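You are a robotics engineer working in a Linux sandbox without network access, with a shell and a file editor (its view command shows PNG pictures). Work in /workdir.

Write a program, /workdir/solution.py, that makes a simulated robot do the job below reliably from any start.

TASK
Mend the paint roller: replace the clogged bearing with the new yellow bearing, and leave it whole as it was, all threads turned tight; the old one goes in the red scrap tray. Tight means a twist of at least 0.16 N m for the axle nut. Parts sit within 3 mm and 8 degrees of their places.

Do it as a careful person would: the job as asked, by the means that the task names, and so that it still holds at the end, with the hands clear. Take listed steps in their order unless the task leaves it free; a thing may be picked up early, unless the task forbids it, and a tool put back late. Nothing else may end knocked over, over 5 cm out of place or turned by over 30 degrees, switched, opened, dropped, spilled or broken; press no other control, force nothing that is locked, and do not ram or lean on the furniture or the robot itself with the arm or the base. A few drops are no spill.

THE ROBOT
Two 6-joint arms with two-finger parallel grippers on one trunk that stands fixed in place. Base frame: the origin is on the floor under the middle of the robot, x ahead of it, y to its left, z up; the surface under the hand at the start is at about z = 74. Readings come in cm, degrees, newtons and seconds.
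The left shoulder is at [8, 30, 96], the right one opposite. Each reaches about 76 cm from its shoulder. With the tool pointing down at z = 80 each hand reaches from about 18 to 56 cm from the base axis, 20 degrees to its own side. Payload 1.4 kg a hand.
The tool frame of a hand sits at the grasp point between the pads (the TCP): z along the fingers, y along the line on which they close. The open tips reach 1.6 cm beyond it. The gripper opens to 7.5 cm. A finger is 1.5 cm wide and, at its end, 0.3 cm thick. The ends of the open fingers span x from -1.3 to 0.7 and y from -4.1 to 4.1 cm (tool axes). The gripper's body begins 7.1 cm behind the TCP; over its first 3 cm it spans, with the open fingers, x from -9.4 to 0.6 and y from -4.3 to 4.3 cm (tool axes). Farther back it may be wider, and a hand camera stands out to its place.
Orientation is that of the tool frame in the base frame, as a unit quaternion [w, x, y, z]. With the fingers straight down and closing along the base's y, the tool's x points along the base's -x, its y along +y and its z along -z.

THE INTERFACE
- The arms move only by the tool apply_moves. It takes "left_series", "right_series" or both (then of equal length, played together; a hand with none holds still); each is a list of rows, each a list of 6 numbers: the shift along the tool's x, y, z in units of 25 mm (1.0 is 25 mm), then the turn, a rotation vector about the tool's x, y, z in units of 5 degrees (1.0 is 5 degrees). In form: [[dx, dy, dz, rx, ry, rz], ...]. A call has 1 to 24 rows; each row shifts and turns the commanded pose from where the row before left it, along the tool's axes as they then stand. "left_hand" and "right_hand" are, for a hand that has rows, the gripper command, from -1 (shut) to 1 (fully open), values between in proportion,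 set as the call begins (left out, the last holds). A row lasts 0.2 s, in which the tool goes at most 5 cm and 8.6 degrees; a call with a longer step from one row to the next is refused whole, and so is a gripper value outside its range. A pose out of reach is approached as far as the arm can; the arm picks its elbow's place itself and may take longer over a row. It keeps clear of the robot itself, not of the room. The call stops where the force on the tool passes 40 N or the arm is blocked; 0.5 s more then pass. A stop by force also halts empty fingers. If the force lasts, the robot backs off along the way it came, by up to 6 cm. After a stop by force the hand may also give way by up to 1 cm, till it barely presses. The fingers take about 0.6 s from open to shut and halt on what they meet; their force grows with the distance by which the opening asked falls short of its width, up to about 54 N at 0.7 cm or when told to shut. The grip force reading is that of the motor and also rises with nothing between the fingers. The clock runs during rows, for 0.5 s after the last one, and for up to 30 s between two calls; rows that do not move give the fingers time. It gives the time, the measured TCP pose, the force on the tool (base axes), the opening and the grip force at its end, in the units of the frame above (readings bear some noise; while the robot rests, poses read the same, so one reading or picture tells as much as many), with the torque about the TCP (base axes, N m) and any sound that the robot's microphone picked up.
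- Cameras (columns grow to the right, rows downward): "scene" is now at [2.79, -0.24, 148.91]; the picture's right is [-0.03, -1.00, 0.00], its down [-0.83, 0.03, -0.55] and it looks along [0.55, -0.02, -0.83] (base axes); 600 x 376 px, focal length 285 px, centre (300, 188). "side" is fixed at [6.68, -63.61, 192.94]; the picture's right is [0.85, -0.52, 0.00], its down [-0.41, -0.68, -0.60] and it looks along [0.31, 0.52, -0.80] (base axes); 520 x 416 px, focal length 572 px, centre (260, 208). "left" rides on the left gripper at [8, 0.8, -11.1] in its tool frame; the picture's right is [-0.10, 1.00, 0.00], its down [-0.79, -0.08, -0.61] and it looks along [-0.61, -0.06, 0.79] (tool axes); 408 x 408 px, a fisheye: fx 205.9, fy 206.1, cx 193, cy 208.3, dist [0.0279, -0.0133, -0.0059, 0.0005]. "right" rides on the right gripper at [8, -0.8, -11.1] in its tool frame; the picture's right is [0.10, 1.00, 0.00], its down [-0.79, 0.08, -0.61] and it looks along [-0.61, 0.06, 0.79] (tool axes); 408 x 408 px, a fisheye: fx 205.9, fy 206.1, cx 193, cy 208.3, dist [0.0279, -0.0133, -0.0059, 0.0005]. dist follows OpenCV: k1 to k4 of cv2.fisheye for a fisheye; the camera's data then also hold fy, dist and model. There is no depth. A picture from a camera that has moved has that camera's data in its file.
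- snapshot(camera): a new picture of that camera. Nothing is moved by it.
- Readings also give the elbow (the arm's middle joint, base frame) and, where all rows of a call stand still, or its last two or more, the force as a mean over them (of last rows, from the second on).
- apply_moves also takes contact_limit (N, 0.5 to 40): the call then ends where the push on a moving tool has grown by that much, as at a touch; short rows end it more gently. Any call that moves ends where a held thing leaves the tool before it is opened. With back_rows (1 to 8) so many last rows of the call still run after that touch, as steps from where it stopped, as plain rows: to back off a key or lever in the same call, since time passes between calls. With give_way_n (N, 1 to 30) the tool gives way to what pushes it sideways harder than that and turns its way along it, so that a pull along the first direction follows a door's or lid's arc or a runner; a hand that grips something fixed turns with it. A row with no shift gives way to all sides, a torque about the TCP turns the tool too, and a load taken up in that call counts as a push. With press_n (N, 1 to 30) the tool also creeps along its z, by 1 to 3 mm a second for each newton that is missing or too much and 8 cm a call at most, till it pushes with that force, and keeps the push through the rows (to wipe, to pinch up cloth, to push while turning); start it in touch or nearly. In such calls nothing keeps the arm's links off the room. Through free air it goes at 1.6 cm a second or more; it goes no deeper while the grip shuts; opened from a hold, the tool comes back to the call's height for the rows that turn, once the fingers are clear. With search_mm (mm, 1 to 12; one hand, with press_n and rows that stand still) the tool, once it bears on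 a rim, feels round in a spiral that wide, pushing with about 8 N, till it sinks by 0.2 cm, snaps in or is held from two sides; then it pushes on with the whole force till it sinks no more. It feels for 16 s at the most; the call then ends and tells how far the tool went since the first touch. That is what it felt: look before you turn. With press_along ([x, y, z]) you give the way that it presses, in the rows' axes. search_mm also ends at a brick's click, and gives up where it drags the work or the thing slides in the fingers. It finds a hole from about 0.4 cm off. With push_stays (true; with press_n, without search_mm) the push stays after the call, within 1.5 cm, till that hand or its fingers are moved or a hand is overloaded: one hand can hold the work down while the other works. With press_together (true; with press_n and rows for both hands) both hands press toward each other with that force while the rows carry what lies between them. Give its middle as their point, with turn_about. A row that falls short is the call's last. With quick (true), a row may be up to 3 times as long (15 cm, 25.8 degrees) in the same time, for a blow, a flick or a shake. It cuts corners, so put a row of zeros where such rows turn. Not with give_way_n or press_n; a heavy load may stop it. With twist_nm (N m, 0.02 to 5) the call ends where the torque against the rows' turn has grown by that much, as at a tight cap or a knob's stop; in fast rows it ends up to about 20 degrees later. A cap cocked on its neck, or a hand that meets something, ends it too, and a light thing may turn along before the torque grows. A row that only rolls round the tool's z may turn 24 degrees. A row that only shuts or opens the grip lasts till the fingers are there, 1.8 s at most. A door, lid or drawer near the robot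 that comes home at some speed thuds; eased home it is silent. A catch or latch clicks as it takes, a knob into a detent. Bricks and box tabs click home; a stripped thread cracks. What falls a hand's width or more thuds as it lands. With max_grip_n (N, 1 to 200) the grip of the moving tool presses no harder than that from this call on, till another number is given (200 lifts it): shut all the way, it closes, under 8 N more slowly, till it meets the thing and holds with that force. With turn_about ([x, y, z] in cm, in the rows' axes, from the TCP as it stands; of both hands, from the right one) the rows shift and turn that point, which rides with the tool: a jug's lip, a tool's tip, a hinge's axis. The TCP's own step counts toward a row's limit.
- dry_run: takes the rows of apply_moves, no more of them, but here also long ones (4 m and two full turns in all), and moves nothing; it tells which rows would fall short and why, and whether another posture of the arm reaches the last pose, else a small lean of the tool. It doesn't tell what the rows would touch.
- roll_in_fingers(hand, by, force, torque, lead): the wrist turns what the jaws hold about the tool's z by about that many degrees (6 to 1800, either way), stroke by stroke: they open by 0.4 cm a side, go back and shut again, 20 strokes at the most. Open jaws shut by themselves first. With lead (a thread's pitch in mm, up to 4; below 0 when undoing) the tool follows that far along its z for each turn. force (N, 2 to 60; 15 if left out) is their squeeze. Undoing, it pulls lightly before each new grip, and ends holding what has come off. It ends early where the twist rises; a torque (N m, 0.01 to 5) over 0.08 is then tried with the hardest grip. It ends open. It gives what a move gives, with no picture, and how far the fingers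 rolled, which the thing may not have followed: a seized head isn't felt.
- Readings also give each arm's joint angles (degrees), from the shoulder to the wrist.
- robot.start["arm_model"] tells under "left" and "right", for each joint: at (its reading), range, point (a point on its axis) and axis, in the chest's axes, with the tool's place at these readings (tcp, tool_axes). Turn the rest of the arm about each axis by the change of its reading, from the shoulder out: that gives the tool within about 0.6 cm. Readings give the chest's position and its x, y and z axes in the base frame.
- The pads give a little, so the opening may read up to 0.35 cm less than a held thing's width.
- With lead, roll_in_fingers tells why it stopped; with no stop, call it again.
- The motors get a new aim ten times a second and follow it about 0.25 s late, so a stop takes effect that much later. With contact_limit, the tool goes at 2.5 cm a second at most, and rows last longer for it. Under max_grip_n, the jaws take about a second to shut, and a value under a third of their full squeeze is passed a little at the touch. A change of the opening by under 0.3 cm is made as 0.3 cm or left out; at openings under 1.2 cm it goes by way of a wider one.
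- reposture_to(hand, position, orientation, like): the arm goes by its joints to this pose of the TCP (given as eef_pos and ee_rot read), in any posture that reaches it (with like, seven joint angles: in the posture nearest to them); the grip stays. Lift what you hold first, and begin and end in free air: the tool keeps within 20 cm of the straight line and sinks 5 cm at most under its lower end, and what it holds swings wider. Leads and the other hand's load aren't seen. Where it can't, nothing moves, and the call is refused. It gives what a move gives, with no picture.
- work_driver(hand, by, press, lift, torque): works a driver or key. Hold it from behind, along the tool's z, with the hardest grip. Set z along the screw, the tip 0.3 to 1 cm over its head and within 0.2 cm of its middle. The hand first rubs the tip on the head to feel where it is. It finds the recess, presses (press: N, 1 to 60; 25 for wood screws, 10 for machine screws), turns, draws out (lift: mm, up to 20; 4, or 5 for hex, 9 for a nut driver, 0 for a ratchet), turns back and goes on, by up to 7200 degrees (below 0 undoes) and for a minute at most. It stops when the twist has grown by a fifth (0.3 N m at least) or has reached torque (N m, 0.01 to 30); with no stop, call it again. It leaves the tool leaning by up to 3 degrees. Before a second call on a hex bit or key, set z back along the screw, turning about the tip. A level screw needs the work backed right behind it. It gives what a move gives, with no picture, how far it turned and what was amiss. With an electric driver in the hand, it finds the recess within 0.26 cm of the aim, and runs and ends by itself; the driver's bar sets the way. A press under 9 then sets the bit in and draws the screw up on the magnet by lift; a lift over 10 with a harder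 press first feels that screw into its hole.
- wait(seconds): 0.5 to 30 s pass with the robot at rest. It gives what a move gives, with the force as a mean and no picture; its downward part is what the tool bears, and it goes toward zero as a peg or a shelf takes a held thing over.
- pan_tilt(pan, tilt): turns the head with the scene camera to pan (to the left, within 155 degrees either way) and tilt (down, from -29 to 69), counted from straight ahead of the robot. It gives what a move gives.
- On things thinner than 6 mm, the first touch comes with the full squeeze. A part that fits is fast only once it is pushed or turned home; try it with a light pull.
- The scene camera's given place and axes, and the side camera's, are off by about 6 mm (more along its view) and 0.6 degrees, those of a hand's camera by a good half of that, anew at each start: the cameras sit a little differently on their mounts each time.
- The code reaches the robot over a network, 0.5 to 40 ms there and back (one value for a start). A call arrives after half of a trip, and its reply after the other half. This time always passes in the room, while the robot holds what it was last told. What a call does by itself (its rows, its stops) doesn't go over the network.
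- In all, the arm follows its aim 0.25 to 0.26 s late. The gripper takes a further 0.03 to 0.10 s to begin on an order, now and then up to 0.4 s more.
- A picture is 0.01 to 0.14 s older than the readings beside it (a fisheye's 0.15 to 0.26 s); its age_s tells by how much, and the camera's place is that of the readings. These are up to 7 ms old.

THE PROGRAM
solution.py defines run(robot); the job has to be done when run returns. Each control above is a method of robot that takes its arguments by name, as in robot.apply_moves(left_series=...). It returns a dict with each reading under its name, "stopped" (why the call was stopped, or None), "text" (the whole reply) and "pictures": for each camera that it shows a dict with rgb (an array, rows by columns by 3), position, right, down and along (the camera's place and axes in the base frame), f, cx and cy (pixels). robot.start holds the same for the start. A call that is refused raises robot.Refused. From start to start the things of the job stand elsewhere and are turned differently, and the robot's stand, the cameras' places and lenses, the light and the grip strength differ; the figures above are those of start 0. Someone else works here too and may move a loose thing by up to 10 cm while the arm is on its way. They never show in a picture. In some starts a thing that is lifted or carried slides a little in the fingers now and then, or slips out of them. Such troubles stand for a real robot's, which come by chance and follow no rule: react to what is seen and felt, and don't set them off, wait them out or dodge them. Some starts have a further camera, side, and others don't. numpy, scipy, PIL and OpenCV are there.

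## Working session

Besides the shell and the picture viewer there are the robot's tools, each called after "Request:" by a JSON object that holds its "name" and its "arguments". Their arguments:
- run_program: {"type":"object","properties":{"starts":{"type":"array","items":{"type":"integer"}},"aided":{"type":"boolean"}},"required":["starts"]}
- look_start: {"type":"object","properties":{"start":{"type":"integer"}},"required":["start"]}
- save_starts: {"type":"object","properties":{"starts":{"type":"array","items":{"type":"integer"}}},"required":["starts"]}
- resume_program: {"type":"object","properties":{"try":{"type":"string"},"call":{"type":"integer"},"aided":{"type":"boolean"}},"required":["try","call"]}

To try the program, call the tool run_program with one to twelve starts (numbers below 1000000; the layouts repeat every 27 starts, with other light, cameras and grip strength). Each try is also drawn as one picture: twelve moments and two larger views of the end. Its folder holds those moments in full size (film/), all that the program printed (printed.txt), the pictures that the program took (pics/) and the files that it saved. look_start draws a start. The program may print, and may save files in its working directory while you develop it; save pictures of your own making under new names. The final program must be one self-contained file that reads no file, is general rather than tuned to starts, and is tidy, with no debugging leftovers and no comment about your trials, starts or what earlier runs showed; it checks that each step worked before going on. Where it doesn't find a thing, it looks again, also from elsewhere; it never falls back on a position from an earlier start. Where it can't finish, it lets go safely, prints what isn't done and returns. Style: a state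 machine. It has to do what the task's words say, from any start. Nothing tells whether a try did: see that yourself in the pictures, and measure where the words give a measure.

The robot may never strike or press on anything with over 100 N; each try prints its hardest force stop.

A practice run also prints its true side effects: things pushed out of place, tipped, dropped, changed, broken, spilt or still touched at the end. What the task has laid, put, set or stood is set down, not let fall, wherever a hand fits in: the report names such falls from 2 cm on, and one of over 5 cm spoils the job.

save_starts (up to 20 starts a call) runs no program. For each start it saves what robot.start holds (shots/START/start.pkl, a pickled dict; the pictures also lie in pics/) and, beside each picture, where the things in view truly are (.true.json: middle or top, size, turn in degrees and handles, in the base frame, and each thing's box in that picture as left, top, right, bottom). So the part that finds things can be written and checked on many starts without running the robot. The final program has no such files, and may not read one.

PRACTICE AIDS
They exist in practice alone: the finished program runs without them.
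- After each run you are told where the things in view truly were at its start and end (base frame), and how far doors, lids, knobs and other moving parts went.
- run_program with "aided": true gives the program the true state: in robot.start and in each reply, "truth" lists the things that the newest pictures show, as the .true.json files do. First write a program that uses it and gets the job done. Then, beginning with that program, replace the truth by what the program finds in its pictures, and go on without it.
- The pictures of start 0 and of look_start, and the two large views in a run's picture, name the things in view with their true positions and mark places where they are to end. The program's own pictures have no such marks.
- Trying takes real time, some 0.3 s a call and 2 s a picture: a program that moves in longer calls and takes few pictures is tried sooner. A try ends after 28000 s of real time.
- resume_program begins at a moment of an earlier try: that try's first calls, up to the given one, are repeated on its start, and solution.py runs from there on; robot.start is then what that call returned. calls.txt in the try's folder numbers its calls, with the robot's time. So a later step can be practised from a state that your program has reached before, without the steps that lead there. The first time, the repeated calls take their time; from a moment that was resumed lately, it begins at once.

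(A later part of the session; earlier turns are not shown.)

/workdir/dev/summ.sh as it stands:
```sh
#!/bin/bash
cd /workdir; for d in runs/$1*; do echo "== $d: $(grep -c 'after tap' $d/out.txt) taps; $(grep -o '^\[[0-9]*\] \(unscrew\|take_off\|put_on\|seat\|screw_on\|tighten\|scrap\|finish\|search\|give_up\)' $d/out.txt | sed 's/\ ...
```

Request:
{"name": "run_program", "arguments": {"starts": [16,17,18,19,20,21,22,23,24,25,26,39], "aided": true}}

```text
start 16: the program ran to its end; ended at 1655 s after 1111 calls; force stops 0; side effects: none; picture: runs/027_start16/film.png
truly, at the start (base frame, cm): new yellow bearing middle [48.0, -2.5, 75.7], turned 119.0 degrees; short roller sleeve middle [48.0, 18.0, 83.3], turned -90.0 degrees; black end bearing middle [48.0, 18.0, 88.3], turned -90.0 degrees; axle nut middle [48.0, 18.0, 89.7], turned -90.0 degrees; clogged bearing middle [48.0, 18.0, 78.7], turned -90.0 degrees; roller scrap top [56.0, -33.5, 75.3], turned -90.0 degrees; red scrap tray middle [56.0, -33.5, 76.0], turned -90.0 degrees; clamped roller frame middle [55.7, 18.0, 82.6], turned -90.0 degrees; roller work board middle [57.0, -8.0, 74.4], turned -90.0 degrees; wax pot middle [79.7, 27.0, 77.1], turned -90.0 degrees; green touch-up pot middle [79.7, 19.0, 77.5], turned -90.0 degrees
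truly, at the end (base frame, cm): new yellow bearing middle [47.9, 18.1, 78.7], turned 127.0 degrees; short roller sleeve middle [47.9, 18.0, 83.3], turned -101.0 degrees; black end bearing middle [48.0, 18.1, 88.3], turned -82.0 degrees; axle nut middle [48.0, 18.0, 89.7], turned -128.0 degrees; clogged bearing middle [56.2, -33.6, 76.1], turned 27.0 degrees; roller scrap top [56.0, -33.5, 75.3], turned -90.0 degrees; red scrap tray middle [56.0, -33.5, 76.0], turned -90.0 degrees; clamped roller frame middle [55.7, 18.0, 82.6], turned -90.0 degrees

start 17: the program ran to its end; ended at 1360 s after 831 calls; force stops 0; side effects: none; picture: runs/027_start17/film.png
truly, at the start (base frame, cm): new yellow bearing middle [33.7, 7.9, 75.7], turned -143.0 degrees; short roller sleeve middle [38.0, 23.0, 83.3], turned -90.0 degrees; black end bearing middle [38.0, 23.0, 88.3], turned -90.0 degrees; axle nut middle [38.0, 23.0, 89.7], turned -90.0 degrees; clogged bearing middle [38.0, 23.0, 78.7], turned -90.0 degrees; roller scrap top [46.0, -28.5, 75.3], turned -90.0 degrees; red scrap tray middle [46.0, -28.5, 76.0], turned -90.0 degrees; clamped roller frame middle [45.7, 23.0, 82.6], turned -90.0 degrees; roller work board middle [47.0, -3.0, 74.4], turned -90.0 degrees; wax pot middle [69.7, 32.0, 77.1], turned -90.0 degrees; green touch-up pot middle [69.7, 24.0, 77.5], turned -90.0 degrees; blue touch-up pot middle [79.7, 32.0, 77.5], turned -90.0 degrees; orange touch-up pot middle [79.7, 24.0, 77.5], turned -90.0 degrees; touch-up goods board middle [79.7, 28.0, 74.4], turned -90.0 degrees
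truly, at the end (base frame, cm): new yellow bearing middle [38.0, 23.1, 78.7], turned -177.0 degrees; short roller sleeve middle [37.9, 23.1, 83.3], turned -84.0 degrees; black end bearing middle [38.0, 23.0, 88.3], turned -82.0 degrees; axle nut middle [38.0, 23.0, 89.7], turned 158.0 degrees; clogged bearing middle [45.6, -28.9, 76.1], turned -97.0 degrees; roller scrap top [46.0, -28.5, 75.3], turned -90.0 degrees; red scrap tray middle [46.0, -28.5, 76.0], turned -90.0 degrees; clamped roller frame middle [45.8, 23.0, 82.6], turned -90.0 degrees

start 18: the program ran to its end; ended at 1603 s after 1083 calls; force stops 0; side effects: none; picture: runs/027_start18/film.png
truly, at the start (base frame, cm): new yellow bearing middle [43.1, 8.5, 75.7], turned -60.0 degrees; short roller sleeve middle [48.0, 28.0, 83.3], turned -90.0 degrees; black end bearing middle [48.0, 28.0, 88.3], turned -90.0 degrees; axle nut middle [48.0, 28.0, 89.7], turned -90.0 degrees; clogged bearing middle [48.0, 28.0, 78.7], turned -90.0 degrees; roller scrap top [56.0, -23.5, 75.3], turned -90.0 degrees; red scrap tray middle [56.0, -23.5, 76.0], turned -90.0 degrees; roller work board middle [57.0, 2.0, 74.4], turned -90.0 degrees
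truly, at the end (base frame, cm): new yellow bearing middle [48.0, 28.1, 78.7], turned -69.0 degrees; short roller sleeve middle [48.1, 28.0, 83.3], turned -75.0 degrees; black end bearing middle [48.0, 28.1, 88.3], turned -130.0 degrees; axle nut middle [48.0, 28.0, 89.7], turned -155.0 degrees; clogged bearing middle [56.2, -23.4, 76.1], turned -137.0 degrees; roller scrap top [56.0, -23.5, 75.3], turned -90.0 degrees; red scrap tray middle [56.0, -23.5, 76.0], turned -90.0 degrees

start 19: the program ran to its end; ended at 1606 s after 1103 calls; force stops 0; side effects: none; picture: runs/027_start19/film.png
truly, at the start (base frame, cm): new yellow bearing middle [48.7, 10.9, 75.7], turned 167.0 degrees; short roller sleeve middle [48.0, 28.0, 83.3], turned -90.0 degrees; black end bearing middle [48.0, 28.0, 88.3], turned -90.0 degrees; axle nut middle [48.0, 28.0, 89.7], turned -90.0 degrees; clogged bearing middle [48.0, 28.0, 78.7], turned -90.0 degrees; roller scrap top [56.0, -23.5, 75.3], turned -90.0 degrees; red scrap tray middle [56.0, -23.5, 76.0], turned -90.0 degrees; roller work board middle [57.0, 2.0, 74.4], turned -90.0 degrees
truly, at the end (base frame, cm): new yellow bearing middle [47.9, 28.3, 78.7], turned 156.0 degrees; short roller sleeve middle [47.9, 28.3, 83.3], turned -119.0 degrees; black end bearing middle [48.0, 28.4, 88.3], turned -72.0 degrees; axle nut middle [47.9, 28.3, 89.7], turned -101.0 degrees; clogged bearing middle [55.9, -24.1, 76.1], turned -97.0 degrees; roller scrap top [56.0, -23.5, 75.3], turned -90.0 degrees; red scrap tray middle [56.0, -23.5, 76.0], turned -90.0 degrees

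start 20: the program ran to its end; ended at 1613 s after 1110 calls; force stops 0; side effects: none; picture: runs/027_start20/film.png
truly, at the start (base frame, cm): new yellow bearing middle [41.7, 10.7, 75.7], turned 93.0 degrees; short roller sleeve middle [48.0, 23.0, 83.3], turned -90.0 degrees; black end bearing middle [48.0, 23.0, 88.3], turned -90.0 degrees; axle nut middle [48.0, 23.0, 89.7], turned -90.0 degrees; clogged bearing middle [48.0, 23.0, 78.7], turned -90.0 degrees; roller scrap top [56.0, -28.5, 75.3], turned -90.0 degrees; red scrap tray middle [56.0, -28.5, 76.0], turned -90.0 degrees; clamped roller frame middle [55.7, 23.0, 82.6], turned -90.0 degrees; roller work board middle [57.0, -3.0, 74.4], turned -90.0 degrees; wax pot middle [79.7, 32.0, 77.1], turned -90.0 degrees; green touch-up pot middle [79.7, 24.0, 77.5], turned -90.0 degrees
truly, at the end (base frame, cm): new yellow bearing middle [48.0, 23.2, 78.7], turned 87.0 degrees; short roller sleeve middle [48.0, 23.1, 83.3], turned -102.0 degrees; black end bearing middle [48.0, 23.1, 88.3], turned -33.0 degrees; axle nut middle [48.0, 23.1, 89.7], turned -146.0 degrees; clogged bearing middle [56.1, -28.8, 76.1], turned -115.0 degrees; roller scrap top [56.0, -28.5, 75.3], turned -90.0 degrees; red scrap tray middle [56.0, -28.5, 76.0], turned -90.0 degrees; clamped roller frame middle [55.7, 23.0, 82.6], turned -91.0 degrees

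start 21: the program ran to its end; ended at 1743 s after 1183 calls; force stops 0; side effects: none; picture: runs/027_start21/film.png
truly, at the start (base frame, cm): new yellow bearing middle [54.1, 5.5, 75.7], turned -114.0 degrees; short roller sleeve middle [48.0, 18.0, 83.3], turned -90.0 degrees; black end bearing middle [48.0, 18.0, 88.3], turned -90.0 degrees; axle nut middle [48.0, 18.0, 89.7], turned -90.0 degrees; clogged bearing middle [48.0, 18.0, 78.7], turned -90.0 degrees; roller scrap top [56.0, -33.5, 75.3], turned -90.0 degrees; red scrap tray middle [56.0, -33.5, 76.0], turned -90.0 degrees; clamped roller frame middle [55.7, 18.0, 82.6], turned -90.0 degrees; roller work board middle [57.0, -8.0, 74.4], turned -90.0 degrees; wax pot middle [79.7, 27.0, 77.1], turned -90.0 degrees; green touch-up pot middle [79.7, 19.0, 77.5], turned -90.0 degrees
truly, at the end (base frame, cm): new yellow bearing middle [48.0, 18.1, 78.7], turned 116.0 degrees; short roller sleeve middle [47.9, 18.1, 83.3], turned -103.0 degrees; black end bearing middle [48.0, 18.1, 88.3], turned -62.0 degrees; axle nut middle [48.0, 18.1, 89.7], turned -132.0 degrees; clogged bearing middle [56.1, -33.9, 76.1], turned -55.0 degrees; roller scrap top [56.0, -33.5, 75.3], turned -90.0 degrees; red scrap tray middle [56.0, -33.5, 76.0], turned -90.0 degrees; clamped roller frame middle [55.7, 18.1, 82.6], turned -90.0 degrees

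start 22: the program ran to its end; ended at 1858 s after 1318 calls; force stops 0; side effects: none; picture: runs/027_start22/film.png
truly, at the start (base frame, cm): new yellow bearing middle [43.1, 14.4, 75.7], turned -36.0 degrees; short roller sleeve middle [43.0, 33.0, 83.3], turned -90.0 degrees; black end bearing middle [43.0, 33.0, 88.3], turned -90.0 degrees; axle nut middle [43.0, 33.0, 89.7], turned -90.0 degrees; clogged bearing middle [43.0, 33.0, 78.7], turned -90.0 degrees; roller scrap top [51.0, -18.5, 75.3], turned -90.0 degrees; red scrap tray middle [51.0, -18.5, 76.0], turned -90.0 degrees; roller work board middle [52.0, 7.0, 74.4], turned -90.0 degrees; clamped roller frame middle [50.7, 33.0, 82.6], turned -90.0 degrees
truly, at the end (base frame, cm): new yellow bearing middle [43.0, 33.1, 78.7], turned 96.0 degrees; short roller sleeve middle [42.9, 33.0, 83.3], turned -113.0 degrees; black end bearing middle [43.0, 33.1, 88.3], turned -107.0 degrees; axle nut middle [43.0, 33.1, 89.7], turned -145.0 degrees; clogged bearing middle [50.1, -18.5, 76.1], turned 53.0 degrees; roller scrap top [51.0, -18.5, 75.3], turned -90.0 degrees; red scrap tray middle [51.0, -18.5, 76.0], turned -90.0 degrees

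start 23: the program ran to its end; ended at 1921 s after 1236 calls; force stops 0; side effects: none; picture: runs/027_start23/film.png
truly, at the start (base frame, cm): new yellow bearing middle [51.9, 3.9, 75.7], turned 60.0 degrees; short roller sleeve middle [48.0, 23.0, 83.3], turned -90.0 degrees; black end bearing middle [48.0, 23.0, 88.3], turned -90.0 degrees; axle nut middle [48.0, 23.0, 89.7], turned -90.0 degrees; clogged bearing middle [48.0, 23.0, 78.7], turned -90.0 degrees; roller scrap top [56.0, -28.5, 75.3], turned -90.0 degrees; red scrap tray middle [56.0, -28.5, 76.0], turned -90.0 degrees; clamped roller frame middle [55.7, 23.0, 82.6], turned -90.0 degrees; roller work board middle [57.0, -3.0, 74.4], turned -90.0 degrees; wax pot middle [79.7, 32.0, 77.1], turned -90.0 degrees; green touch-up pot middle [79.7, 24.0, 77.5], turned -90.0 degrees
truly, at the end (base frame, cm): new yellow bearing middle [57.1, 13.0, 75.7], turned 72.0 degrees; orange roller core middle [57.2, 13.1, 80.9], turned -172.0 degrees; short roller sleeve middle [57.1, 13.0, 80.4], turned -172.0 degrees; black end bearing middle [42.9, 9.1, 75.4], turned -77.0 degrees; axle nut middle [49.9, 11.1, 75.6], turned -169.0 degrees; clogged bearing middle [43.9, 0.0, 75.7], turned -84.0 degrees; roller scrap top [56.0, -28.5, 75.3], turned -90.0 degrees; red scrap tray middle [56.0, -28.5, 76.0], turned -90.0 degrees; clamped roller frame middle [55.7, 23.0, 82.6], turned -90.0 degrees

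start 24: the program ran to its end; ended at 1942 s after 1235 calls; force stops 0; side effects: none; picture: runs/027_start24/film.png
truly, at the start (base frame, cm): new yellow bearing middle [50.2, 6.3, 75.7], turned -93.0 degrees; short roller sleeve middle [48.0, 28.0, 83.3], turned -90.0 degrees; black end bearing middle [48.0, 28.0, 88.3], turned -90.0 degrees; axle nut middle [48.0, 28.0, 89.7], turned -90.0 degrees; clogged bearing middle [48.0, 28.0, 78.7], turned -90.0 degrees; roller scrap top [56.0, -23.5, 75.3], turned -90.0 degrees; red scrap tray middle [56.0, -23.5, 76.0], turned -90.0 degrees; roller work board middle [57.0, 2.0, 74.4], turned -90.0 degrees
truly, at the end (base frame, cm): new yellow bearing middle [47.9, 28.0, 78.7], turned -65.0 degrees; orange roller core middle [48.0, 27.9, 83.4], turned -108.0 degrees; short roller sleeve middle [48.0, 28.0, 83.3], turned -108.0 degrees; black end bearing middle [45.1, 14.6, 75.4], turned -108.0 degrees; axle nut middle [51.9, 13.0, 75.6], turned -165.0 degrees; clogged bearing middle [43.9, -0.1, 75.7], turned -107.0 degrees; roller scrap top [56.0, -23.5, 75.3], turned -90.0 degrees; red scrap tray middle [56.0, -23.5, 76.0], turned -90.0 degrees

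start 25: the program ran to its end; ended at 1559 s after 1049 calls; force stops 0; side effects: none; picture: runs/027_start25/film.png
truly, at the start (base frame, cm): new yellow bearing middle [45.2, -4.6, 75.7], turned 104.0 degrees; short roller sleeve middle [48.0, 18.0, 83.3], turned -90.0 degrees; black end bearing middle [48.0, 18.0, 88.3], turned -90.0 degrees; axle nut middle [48.0, 18.0, 89.7], turned -90.0 degrees; clogged bearing middle [48.0, 18.0, 78.7], turned -90.0 degrees; roller scrap top [56.0, -33.5, 75.3], turned -90.0 degrees; red scrap tray middle [56.0, -33.5, 76.0], turned -90.0 degrees; clamped roller frame middle [55.7, 18.0, 82.6], turned -90.0 degrees; roller work board middle [57.0, -8.0, 74.4], turned -90.0 degrees; wax pot middle [79.7, 27.0, 77.1], turned -90.0 degrees; green touch-up pot middle [79.7, 19.0, 77.5], turned -90.0 degrees
truly, at the end (base frame, cm): new yellow bearing middle [48.0, 17.9, 78.7], turned 114.0 degrees; short roller sleeve middle [48.0, 17.9, 83.3], turned -147.0 degrees; black end bearing middle [48.0, 18.0, 88.3], turned -139.0 degrees; axle nut middle [48.0, 18.0, 89.7], turned -105.0 degrees; clogged bearing middle [55.4, -33.9, 76.1], turned -152.0 degrees; roller scrap top [56.0, -33.5, 75.3], turned -90.0 degrees; red scrap tray middle [56.0, -33.5, 76.0], turned -90.0 degrees; clamped roller frame middle [55.7, 18.0, 82.6], turned -90.0 degrees

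start 26: the program ran to its end; ended at 1726 s after 1134 calls; force stops 0; side effects: none; picture: runs/027_start26/film.png
truly, at the start (base frame, cm): new yellow bearing middle [53.9, 5.4, 75.7], turned 112.0 degrees; short roller sleeve middle [48.0, 23.0, 83.3], turned -90.0 degrees; black end bearing middle [48.0, 23.0, 88.3], turned -90.0 degrees; axle nut middle [48.0, 23.0, 89.7], turned -90.0 degrees; clogged bearing middle [48.0, 23.0, 78.7], turned -90.0 degrees; roller scrap top [56.0, -28.5, 75.3], turned -90.0 degrees; red scrap tray middle [56.0, -28.5, 76.0], turned -90.0 degrees; clamped roller frame middle [55.7, 23.0, 82.6], turned -90.0 degrees; roller work board middle [57.0, -3.0, 74.4], turned -90.0 degrees; wax pot middle [79.7, 32.0, 77.1], turned -90.0 degrees; green touch-up pot middle [79.7, 24.0, 77.5], turned -90.0 degrees
truly, at the end (base frame, cm): new yellow bearing middle [48.0, 23.4, 78.7], turned -16.0 degrees; short roller sleeve middle [47.9, 23.4, 83.3], turned -99.0 degrees; black end bearing middle [48.0, 23.4, 88.4], turned -76.0 degrees; axle nut middle [48.0, 23.4, 89.7], turned -161.0 degrees; clogged bearing middle [55.7, -28.8, 76.1], turned -3.0 degrees; roller scrap top [56.0, -28.5, 75.3], turned -90.0 degrees; red scrap tray middle [56.0, -28.5, 76.0], turned -90.0 degrees; clamped roller frame middle [55.7, 23.2, 82.6], turned -91.0 degrees

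start 39: the program ran to its end; ended at 2601 s after 1366 calls; force stops 0; side effects: none; picture: runs/027_start39/film.png
truly, at the start (base frame, cm): new yellow bearing middle [27.6, -20.5, 75.7], turned -169.0 degrees; short roller sleeve middle [43.1, -10.6, 83.3], turned -135.0 degrees; black end bearing middle [43.1, -10.6, 88.3], turned -135.0 degrees; axle nut middle [43.1, -10.6, 89.7], turned -135.0 degrees; clogged bearing middle [43.1, -10.6, 78.7], turned -135.0 degrees; roller scrap top [12.4, -52.7, 75.3], turned -135.0 degrees; roller work board middle [31.1, -35.4, 74.4], turned -135.0 degrees; clamped roller frame middle [48.6, -16.1, 82.6], turned -135.0 degrees; green touch-up pot middle [66.3, -32.3, 77.5], turned -135.0 degrees; wax pot middle [71.9, -26.7, 77.1], turned -135.0 degrees; roller leaflet middle [51.7, -62.2, 87.3], turned -131.0 degrees; orange touch-up pot middle [73.3, -39.4, 77.5], turned -135.0 degrees; red scrap tray middle [12.4, -52.7, 76.0], turned -135.0 degrees; touch-up goods board middle [76.2, -36.6, 74.4], turned -135.0 degrees; blue touch-up pot middle [79.0, -33.7, 77.5], turned -135.0 degrees; filler stick middle [80.4, -46.5, 79.3], turned -135.0 degrees
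truly, at the end (base frame, cm): new yellow bearing middle [22.3, -25.5, 75.7], turned 87.0 degrees; orange roller core middle [22.3, -25.5, 80.4], turned -66.0 degrees; short roller sleeve middle [22.5, -25.6, 80.4], turned -66.0 degrees; black end bearing middle [42.1, -29.7, 75.4], turned -160.0 degrees; axle nut middle [31.5, -15.1, 75.6], turned -124.0 degrees; clogged bearing middle [36.6, -22.9, 75.7], turned -156.0 degrees; roller scrap top [12.4, -52.7, 75.3], turned -135.0 degrees; roller work board middle [31.1, -35.3, 74.4], turned -135.0 degrees; roller leaflet middle [51.7, -62.2, 87.3], turned -131.0 degrees; red scrap tray middle [12.4, -52.7, 76.0], turned -135.0 degrees; clamped roller frame middle [48.7, -16.1, 82.6], turned -135.0 degrees; green touch-up pot middle [66.3, -32.3, 77.5], turned -135.0 degrees
```

```bash
cd /workdir; dev/summ.sh 027 14
```

```text
== runs/027_start16: 7 taps; 25sea 28uns 252tak 281tak 327tak 360put 436sea 447put 535sea 554put 657sea 693put 779scr 810tig 861scr 1031tig 1046scr 1107fin 
== runs/027_start17: 4 taps; 25sea 28uns 199tak 233tak 270tak 305put 341sea 364put 404sea 421put 451sea 480put 522scr 612tig 662scr 703tig 740scr 827fin 
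== runs/027_start18: 4 taps; 25sea 28uns 205tak 236tak 277tak 330put 340sea 343put 379sea 416put 501sea 513put 552sea 566put 611scr 661tig 717scr 745tig 795scr 845tig 895scr 968tig 995scr 1079fin 
[334] Trouble: the new bearing is not where it was.
[968] STOPPED stopped in row 20 (left hand): the held thing left the tool; the commanded pose is now the measured one
== runs/027_start19: 5 taps; 25sea 28uns 212tak 242tak 277tak 309put 365sea 388put 463sea 478put 514sea 550put 587scr 613tig 664scr 710tig 762scr 806tig 856scr 897tig 956sea 956scr 1001tig 1037scr 1099fin 
[948] Trouble: the nut does not get tight.
[1001] STOPPED stopped in row 4 (left hand): the held thing left the tool; the commanded pose is now the measured one
== runs/027_start20: 4 taps; 24sea 27uns 196tak 226tak 264tak 302put 345sea 370put 425sea 447put 498sea 523put 570scr 601tig 653scr 691tig 747scr 802tig 852scr 915tig 973sea 973scr 1011tig 1045scr 1106fin 
[965] Trouble: the nut does not get tight.
[1011] STOPPED stopped in row 1 (left hand): the held thing left the tool; the commanded pose is now the measured one
== runs/027_start21: 4 taps; 24sea 27uns 201tak 232tak 268tak 301put 344sea 361put 407sea 424put 481sea 491put 522scr 534tig 586scr 633tig 684scr 705tig 767scr 794tig 856sea 859scr 898tig 953scr 1001tig 1051scr 1091tig 1106scr 1179fin 
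[849] Trouble: the nut does not get tight.
== runs/027_start22: 4 taps; 25sea 28uns 183tak 229tak 264tak 300put 334sea 347put 391sea 424sea 451put 479sea 515put 555scr 578tig 629scr 678tig 729scr 766tig 817scr 845tig 902sea 902scr 956tig 1006scr 1039tig 1091scr 1124tig 1176scr 1213tig 1240scr 1314fin 
[895] Trouble: the nut does not get tight.
[1213] STOPPED stopped in row 20 (left hand): the held thing left the tool; the commanded pose is now the measured one
== runs/027_start23: 2 taps; 24sea 27uns 210tak 256tak 297tak 331put 376sea 399put 471sea 598sea 667sea 720sea 773sea 826sea 879sea 932sea 985sea 1038sea 1091sea 1144sea 1197sea 1234giv 
[222] STOPPED stopped in row 3 (left hand): the held thing left the tool; the commanded pose is now the measured one
[545] Trouble: the sleeve does not get down to its seat.
[651] Trouble: the new bearing is nowhere in sight.
[704] Trouble: the new bearing is nowhere in sight.
[757] Trouble: the new bearing is nowhere in sight.
[810] Trouble: the new bearing is nowhere in sight.
[863] Trouble: the new bearing is nowhere in sight.
[916] Trouble: the new bearing is nowhere in sight.
[969] Trouble: the new bearing is nowhere in sight.
[1022] Trouble: the new bearing is nowhere in sight.
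[1075] Trouble: the new bearing is nowhere in sight.
[1128] Trouble: the new bearing is nowhere in sight.
[1181] Trouble: the new bearing is nowhere in sight.
[1234] Trouble: the new bearing is nowhere in sight.
== runs/027_start24: 4 taps; 25sea 28uns 226tak 260tak 298tak 329put 396sea 410put 610sea 680sea 733sea 786sea 839sea 892sea 945sea 998sea 1051sea 1079put 1090sea 1143sea 1196sea 1233giv 
[586] Trouble: the sleeve has slipped out of the fingers.
[664] Trouble: the new bearing is nowhere in sight.
[717] Trouble: the new bearing is nowhere in sight.
[770] Trouble: the new bearing is nowhere in sight.
[823] Trouble: the new bearing is nowhere in sight.
[876] Trouble: the new bearing is nowhere in sight.
[929] Trouble: the new bearing is nowhere in sight.
[982] Trouble: the new bearing is nowhere in sight.
[1035] Trouble: the new bearing is nowhere in sight.
[1084] Trouble: the new bearing is not where it was.
[1127] Trouble: the new bearing is nowhere in sight.
[1180] Trouble: the new bearing is nowhere in sight.
[1233] Trouble: the new bearing is nowhere in sight.
[1235] Not done: the new bearing is not on the axle; the sleeve is not on the axle; the end bearing is not on the axle; the nut is
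== runs/027_start25: 5 taps; 25sea 28uns 186tak 215tak 254tak 287put 327sea 341put 464sea 479put 488sea 488put 526sea 561put 615scr 666tig 718scr 740tig 790scr 845tig 897scr 963tig 984scr 1045fin 
[480] Trouble: the left hand finds no free way.
== runs/027_start26: 5 taps; 24sea 27uns 218tak 248tak 287tak 321put 365sea 434sea 434put 475sea 495put 543sea 553put 588sea 624put 655scr 735tig 787scr 822tig 873scr 902tig 964scr 1018tig 1045scr 1085sea 1085scr 1130fin 
[412] Trouble: the new bearing does not get down to its seat.
[1018] STOPPED stopped in row 20 (left hand): the held thing left the tool; the commanded pose is now the measured one
[1076] Trouble: the scrap tray is nowhere in sight.
== runs/027_start39: 5 taps; 25sea 28uns 206tak 236tak 270tak 302put 450sea 470put 530sea 678sea 752sea 809sea 866sea 923sea 980sea 1037sea 1094sea 1151sea 1208sea 1265sea 1322sea 1363giv 
[626] Trouble: the sleeve does not get down to its seat.
[736] Trouble: the new bearing is nowhere in sight.
[793] Trouble: the new bearing is nowhere in sight.
[850] Trouble: the new bearing is nowhere in sight.
[907] Trouble: the new bearing is nowhere in sight.
[964] Trouble: the new bearing is nowhere in sight.
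[1021] Trouble: the new bearing is nowhere in sight.
[1078] Trouble: the new bearing is nowhere in sight.
[1135] Trouble: the new bearing is nowhere in sight.
[1192] Trouble: the new bearing is nowhere in sight.
[1249] Trouble: the new bearing is nowhere in sight.
[1306] Trouble: the new bearing is nowhere in sight.
[1363] Trouble: the new bearing is nowhere in sight.
[1366] Not done: the new bearing is not on the axle; the sleeve is not on the axle; the end bearing is not on the axle; the nut is
```

View /workdir/runs/027_start23/film.png

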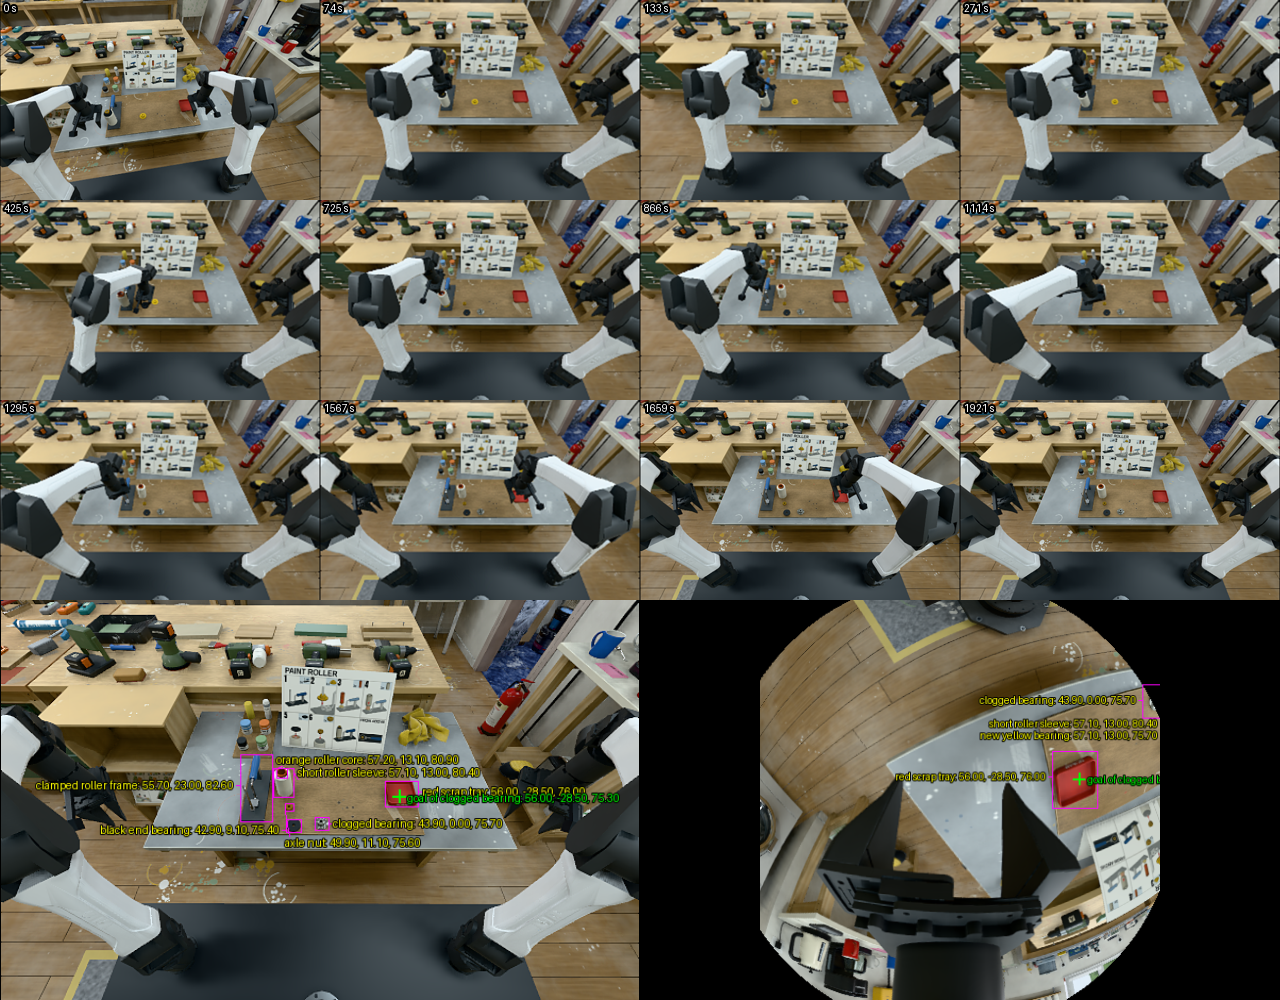

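```bash
cd /workdir && cat > dev/seg.sh <<'E'
#!/bin/bash
# seg.sh RUN a b [width]
awk -v a=$2 -v b=$3 '{n=substr($1,2,length($1)-2)+0; if(n>=a&&n<=b)print}' /workdir/runs/$1/out.txt | sed 's/  */ /g; s/\[ /[/g; s/ \]/]/g' | cut -c1-${4:-190}
E
chmod +x dev/seg.sh; dev/seg.sh 027_start23 376 600 | grep -v "travel\|align"
```

```text
[376] fit new bearing [-0.14 0.05 14.54] tilt 1.3 moved [0. 0. 0.01] agree 0.97 col 1.00 | err [-0.03 0.03 0.09] tilt 2 foot 14.4
[376] after tap part [-0.1 0.03 14.58] lag [0.1 0.7 -0. 0.3 0. -0.] F [-2.7, 2.0, -0.9] T [-0.01, -0.04, -0.01] w 2.44 16.2
[376] = tap 14.54
[376] = slip_over [-0.17 0.04]
[376] seat
[378] after carry part [0.06 0.07 3.72] lag [-0.2 0.6 0.8 -1. -0.6 -0.3] F [-1.6, 0.8, 1.7] T [0.09, 0.06, 0.04] w 2.44 16.1
[390] settle 12 calls [-0.11 -0.05 -0.32] -> [-0.18 0.15 -0.01] 0.9 deg
[392] fit new bearing [-0.03 0.05 3.34] tilt 0.9 moved [-0.01 0. 0.01] agree 0.90 col 0.98 | err [-0.03 0.04 -0.01] tilt 1 foot 3.3
[393] after carry part [-0.01 0.1 3.06] lag [-0.2 -0.4 0.6 -1.2 -0.7 -0.4] F [2.4, -1.2, 1.0] T [0.05, 0.06, 0.02] w 2.44 16.5
[395] fit new bearing [-0.11 0.01 3.03] tilt 0.4 moved [-0.01 0. 0.01] agree 0.85 col 1.00 | err [-0.11 0. -0.02] tilt 0 foot 3.0
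[395] let_go new bearing [-0.05 0.02 3.]
[399] fit new bearing [-0.11 -0.01 3.] tilt 0.1 moved [-0.04 -0.04 -0.] agree 0.99 col 1.00 | err [-0.01 -0.01 0.05] tilt 0 foot 3.0
[399] put_on
[399] fetch sleeve left (20,)
[399] park
[399] approach sleeve 20 0.0
[405] fit sleeve [8.58 -7.88 -0.01] tilt 0.3 moved [0.03 0.06 -0.01] agree 0.97 col 1.00 | err [-0.04 0.01 0.04] tilt 0 foot 0.0
[409] fit sleeve [8.6 -7.92 -0.02] tilt 0.3 moved [0.01 -0.04 -0.02] agree 0.99 col 1.00 | err [-0.03 -0.03 0.03] tilt 0 foot 0.0
[412] settle 3 calls [0.13 -0.01 0.24] -> [0.03 0.06 0.1] 0.5 deg
[419] settle 6 calls [-0.05 0.01 -0.22] -> [0.04 0.02 -0.01] 0.1 deg
[419] = approach True
[421] after shut tcp [7.4 -6.08 10.65] lag [0. 0.1 -0.2 0.3 0. 0.1] F [6.1, -2.7, -0.3] T [0.04, -0.01, 0.03] w 1.29 16.4
[423] fit sleeve [8.87 -8.15 0.04] tilt 2.5 moved [0.27 -0.23 0.04] agree 0.92 col 0.98 | err [0.04 0.01 -0.02] tilt 2 foot 0.0
[424] after carry part [8.39 -7.74 2.26] lag [0.2 0.2 -0. -0.2 0.3 0.2] F [-9.6, 3.5, -2.4] T [-0.07, -0.08, -0.03] w 1.29 15.8
[426] fit sleeve [8.62 -7.63 2.4] tilt 0.3 moved [0. -0.05 0.03] agree 0.95 col 0.99 | err [0.14 -0.01 0.05] tilt 1 foot 2.3
[431] fit sleeve [-0.33 -0.28 16.29] tilt 1.0 moved [-0.03 -0.19 0.06] agree 0.89 col 0.93 | err [-0.08 -0.01 -0.06] tilt 2 foot 16.3
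[431] fit sleeve [-0.37 -0.27 16.35] tilt 1.0 moved [-0.07 -0.18 0.13] agree 0.92 col 0.93 | err [-0.13 0.01 0.] tilt 2 foot 16.3
[434] settle 3 calls [0.29 0.26 -0.04] -> [0.08 -0.05 -0.02] 0.5 deg
[436] fit sleeve [-0.13 0.07 16.3] tilt 0.7 moved [-0. -0.04 0.04] agree 0.88 col 0.93 | err [-0.11 0.03 -0.05] tilt 1 foot 16.3
[437] after carry part [-0.29 0.14 5.71] lag [0.1 0.6 0. -0.7 0.2 0.2] F [-4.1, 1.1, -0.5] T [0.07, 0.08, 0.02] w 1.29 15.7
[439] fit sleeve [-0.33 0.31 5.7] tilt 0.7 moved [-0.02 -0.03 -0.01] agree 0.94 col 0.94 | err [0.02 -0.01 -0.15] tilt 1 foot 5.7
[439] slip_over [-0.05 0.01] 4.7 -9.638353609139532
[440] after carry part [-0.2 0.28 5.09] lag [0.4 0.1 0.6 -1.4 0.4 0.4] F [2.0, 0.7, 1.7] T [0.01, 0.09, 0.0] w 1.29 16.7
[452] settle 12 calls [0.26 -0.29 -0.09] -> [0.13 -0.09 -0.14] 1.2 deg
[454] fit sleeve [-0.13 -0.2 5.11] tilt 1.3 moved [-0. -0.1 0.02] agree 0.94 col 0.94 | err [-0.02 0.01 -0.14] tilt 1 foot 5.2
[466] settle 12 calls [0.19 0.19 -0.09] -> [-0.03 -0.04 -0.03] 1.0 deg
[468] fit sleeve [0.09 0. 5.06] tilt 1.1 moved [0. -0.05 0.01] agree 0.93 col 0.95 | err [-0.02 -0.01 -0.19] tilt 1 foot 5.1
[471] fit sleeve [-0.18 -0.04 4.2] tilt 1.7 moved [-0.01 -0.05 0.04] agree 0.90 col 0.95 | err [0.01 -0.03 -0.15] tilt 2 foot 4.2
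[471] after tap part [-0.18 -0.03 4.21] lag [0.1 0.9 -0.1 0.1 0. 0.1] F [-4.1, 1.5, 1.0] T [-0.01, -0.04, 0.0] w 1.29 16.1
[471] = tap 4.2
[471] = slip_over [-0.05 0.01]
[471] seat
[472] after carry part [-0.11 -0.04 4.25] lag [0.3 -0.7 0.4 -1. 0.9 0.2] F [3.8, -0.7, 1.1] T [-0.06, 0.12, -0.07] w 1.29 16.8
[484] settle 12 calls [0.08 0.06 -0.35] -> [-0.07 -0.05 -0.31] 0.9 deg
[486] fit sleeve [-0.04 -0.09 4.21] tilt 1.6 moved [-0.03 -0.16 0.05] agree 0.92 col 0.96 | err [0.03 0.04 -0.14] tilt 2 foot 4.2
[486] fit sleeve [-0.07 -0.08 4.24] tilt 1.7 moved [-0.06 -0.15 0.07] agree 0.92 col 0.96 | err [-0. 0.05 -0.12] tilt 2 foot 4.2
[498] settle 12 calls [-0.01 0.12 -0.32] -> [-0.04 -0.1 -0.26] 1.8 deg
[500] fit sleeve [-0.07 -0.04 4.18] tilt 2.4 moved [-0.06 -0.1 0.02] agree 0.92 col 0.96 | err [-0.02 0.01 -0.17] tilt 3 foot 4.2
[501] after carry part [0.09 0.03 4.09] lag [0.1 0.3 0.7 -1.4 0.4 -0.1] F [3.3, -0.6, 3.2] T [-0.14, 0.2, -0.04] w 1.29 16.3
[503] fit sleeve [0. -0.05 4.13] tilt 1.1 moved [-0.09 -0.18 0.03] agree 0.90 col 0.95 | err [0. -0.06 -0.12] tilt 1 foot 4.2
[503] fit sleeve [-0.04 -0.05 4.14] tilt 1.1 moved [-0.12 -0.17 0.04] agree 0.89 col 0.95 | err [-0.02 -0.05 -0.11] tilt 1 foot 4.2
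[504] after carry part [0.03 -0.05 4.17] lag [0.1 -0.6 -0.7 0.6 0.5 0.] F [-0.2, 0.7, -1.8] T [-0.01, -0.04, -0.05] w 1.29 16.7
[516] settle 12 calls [-0.06 0.07 -0.27] -> [-0.14 0.01 -0.2] 1.2 deg
[518] fit sleeve [0.05 -0.07 4.13] tilt 1.5 moved [-0.05 -0.03 0.02] agree 0.91 col 0.95 | err [-0.02 0.02 -0.13] tilt 2 foot 4.1
[530] settle 12 calls [-0.06 0.06 -0.2] -> [0.02 0.1 -0.22] 2.1 deg
[532] fit sleeve [-0.06 -0.08 4.13] tilt 1.8 moved [0.01 0.01 -0.] agree 0.92 col 0.96 | err [-0. 0. -0.13] tilt 2 foot 4.1
[533] after carry part [0. 0.06 4.02] lag [-0.1 -0.5 1.9 -2.6 0. -0.5] F [3.8, -1.5, 3.5] T [-0.07, 0.16, 0.01] w 1.29 16.2
[535] fit sleeve [-0.04 -0.07 4.04] tilt 0.3 moved [-0.03 -0.03 0.01] agree 0.90 col 0.96 | err [-0.01 0.04 -0.11] tilt 1 foot 4.2
[536] after carry part [-0.02 0. 4.08] lag [-0.2 -1.1 -0.1 -0. 0.5 -0.5] F [1.3, -0.4, -1.3] T [-0.04, -0.05, 0.01] w 1.29 16.9
[540] settle 4 calls [-0.01 0.02 -0.18] -> [0.01 0.07 -0.14] 0.4 deg
[542] fit sleeve [-0.01 0. 4.06] tilt 0.3 moved [-0. 0. 0.] agree 0.92 col 0.96 | err [0.01 -0. -0.19] tilt 1 foot 4.2
[543] after carry part [0.14 0.02 3.97] lag [-0.1 0.4 1.5 -2. -0.5 -0.5] F [5.5, -0.7, 6.3] T [-0.09, 0.17, -0.01] w 1.29 16.5
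[545] fit sleeve [0.04 -0.01 4.02] tilt 0.5 moved [-0.1 -0.1 0.02] agree 0.92 col 0.96 | err [0.07 0.02 -0.13] tilt 1 foot 4.1
[545] Trouble: the sleeve does not get down to its seat.
[546] TRUE clogged bearing [-4.1 -23. 0.8] tilt 0 foot 0.0 | believed [-4.09 -22.85 0.]
[546] TRUE new bearing [0. 0.1 3.8] tilt 0 foot 3.0 | believed [-0.11 -0.01 3.]
[546] TRUE sleeve [0. 0. 9.1] tilt 1 foot 4.1 | believed [0.04 -0.01 4.02]
[546] TRUE end bearing [-5.1 -13.9 0.5] tilt 0 foot 0.0 | believed [-4.98 -13.81 0.]
[546] TRUE nut [1.9 -11.9 0.7] tilt 0 foot 0.0 | believed [1.77 -11.82 0.]
[546] recover
[547] after carry part [-0.04 -0.01 6.58] lag [0.1 -1.2 -0.2 0.2 0.5 0.2] F [-1.7, 0.2, -3.0] T [-0.02, -0.1, -0.03] w 1.29 16.7
[549] fit sleeve [0. -0.02 6.58] tilt 0.3 moved [0. -0.01 0.] agree 0.89 col 0.97 | err [0.03 -0. -0.07] tilt 1 foot 6.6
[550] after carry part [-0.16 0.03 16.33] lag [0.1 0.9 -1.7 1.1 0.5 -0.1] F [-5.3, 1.1, -3.9] T [-0.06, -0.02, -0.02] w 1.29 16.1
[552] fit sleeve [-0.1 -0.01 16.42] tilt 0.1 moved [-0.01 0.03 0.01] agree 0.89 col 0.96 | err [-0.1 -0.01 -0.13] tilt 1 foot 16.5
[552] set_down [9. -10. 0.]
[556] fit sleeve [8.09 -9.83 1.15] tilt 2.1 moved [0. 0.05 -0.] agree 0.94 col 0.96 | err [0.04 0.08 -0.1] tilt 3 foot 1.1
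[557] after carry part [8.68 -9.97 1.] lag [-0.2 -0.3 -0. -1.2 -0.3 -0.1] F [2.7, -2.0, 0.0] T [0.06, 0.06, 0.04] w 1.29 16.2
[569] settle 12 calls [0.32 -0.03 -0.4] -> [-0.24 -0.06 -0.35] 0.4 deg
[570] after carry part [9.23 -10.08 0.86] lag [0. 0.4 0.9 -1.5 -0.6 -0.2] F [6.1, -2.4, 4.0] T [-0.01, 0.23, 0.0] w 1.29 16.5
[572] fit sleeve [9.17 -10.06 0.98] tilt 0.7 moved [-0.15 -0.13 -0.] agree 0.93 col 0.94 | err [0.09 0. -0.17] tilt 1 foot 1.1
[572] fit sleeve [9.17 -10.06 0.97] tilt 0.7 moved [-0.15 -0.13 -0.02] agree 0.93 col 0.93 | err [0.1 -0. -0.18] tilt 1 foot 1.1
[572] let_go sleeve [9.17 -10.06 0.]
[576] fit sleeve [9.41 -10.12 0.07] tilt 0.6 moved [0.24 -0.06 0.07] agree 0.80 col 0.83 | err [0.3 -0.07 -0.48] tilt 1 foot 0.5
[576] inspect
[576] park
[580] fit new bearing [0.1 0.01 3.01] tilt 0.0 moved [0.12 -0.03 0.01] agree 0.25 col 0.00 | err [-9. 10.01 3.06] tilt 0 foot 0.0
[583] fit new bearing [-0.19 0.13 2.99] tilt 0.0 moved [-0.17 0.1 -0.01] agree 0.40 col 0.00 | err [-9.29 10.13 3.04] tilt 0 foot 0.0
[586] fit new bearing [-0.01 -0.1 3.] tilt 0.0 moved [0.01 -0.09 0.] agree 0.22 col 0.00 | err [-9.11 9.9 3.05] tilt 0 foot 0.0
[586] = seen_on_axle False
[589] fit clogged bearing [-4.12 -23.01 -0.] tilt 0.0 moved [-0.03 -0.16 -0.] agree 0.70 col 1.00 | err [-0.02 -0.01 0.05] tilt 0 foot 0.0
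[589] park
[592] fit new bearing [0.13 0.1 3.01] tilt 0.1 moved [0.16 0.1 0.01] agree 0.39 col 0.00 | err [-8.97 10.1 3.06] tilt 0 foot 0.0
[595] fit new bearing [0.18 0.16 3.01] tilt 0.0 moved [0.21 0.15 0.01] agree 0.39 col 0.00 | err [-8.92 10.16 3.06] tilt 0 foot 0.0
[598] fit new bearing [0.16 -0.21 3.02] tilt 0.0 moved [0.19 -0.22 0.02] agree 0.20 col 0.00 | err [-8.94 9.79 3.07] tilt 0 foot 0.0
[598] = seen_on_axle False
[598] fit sleeve [9.76 -10.16 0.01] tilt 0.3 moved [0.35 -0.03 0.01] agree 1.00 col 0.96 | err [0.67 -0.13 -0.54] tilt 1 foot 0.5
[598] fit end bearing [-5.13 -13.86 -0.] tilt 0.0 moved [-0.16 -0.05 -0.] agree 1.00 col 1.00 | err [-0.03 0.04 0.05] tilt 0 foot 0.0
[598] fit nut [1.85 -11.91 -0.] tilt 0.0 moved [0.08 -0.09 -0.] agree 0.86 col 0.99 | err [-0.05 -0.01 0.05] tilt 0 foot 0.0
[598] search
[598] park
```

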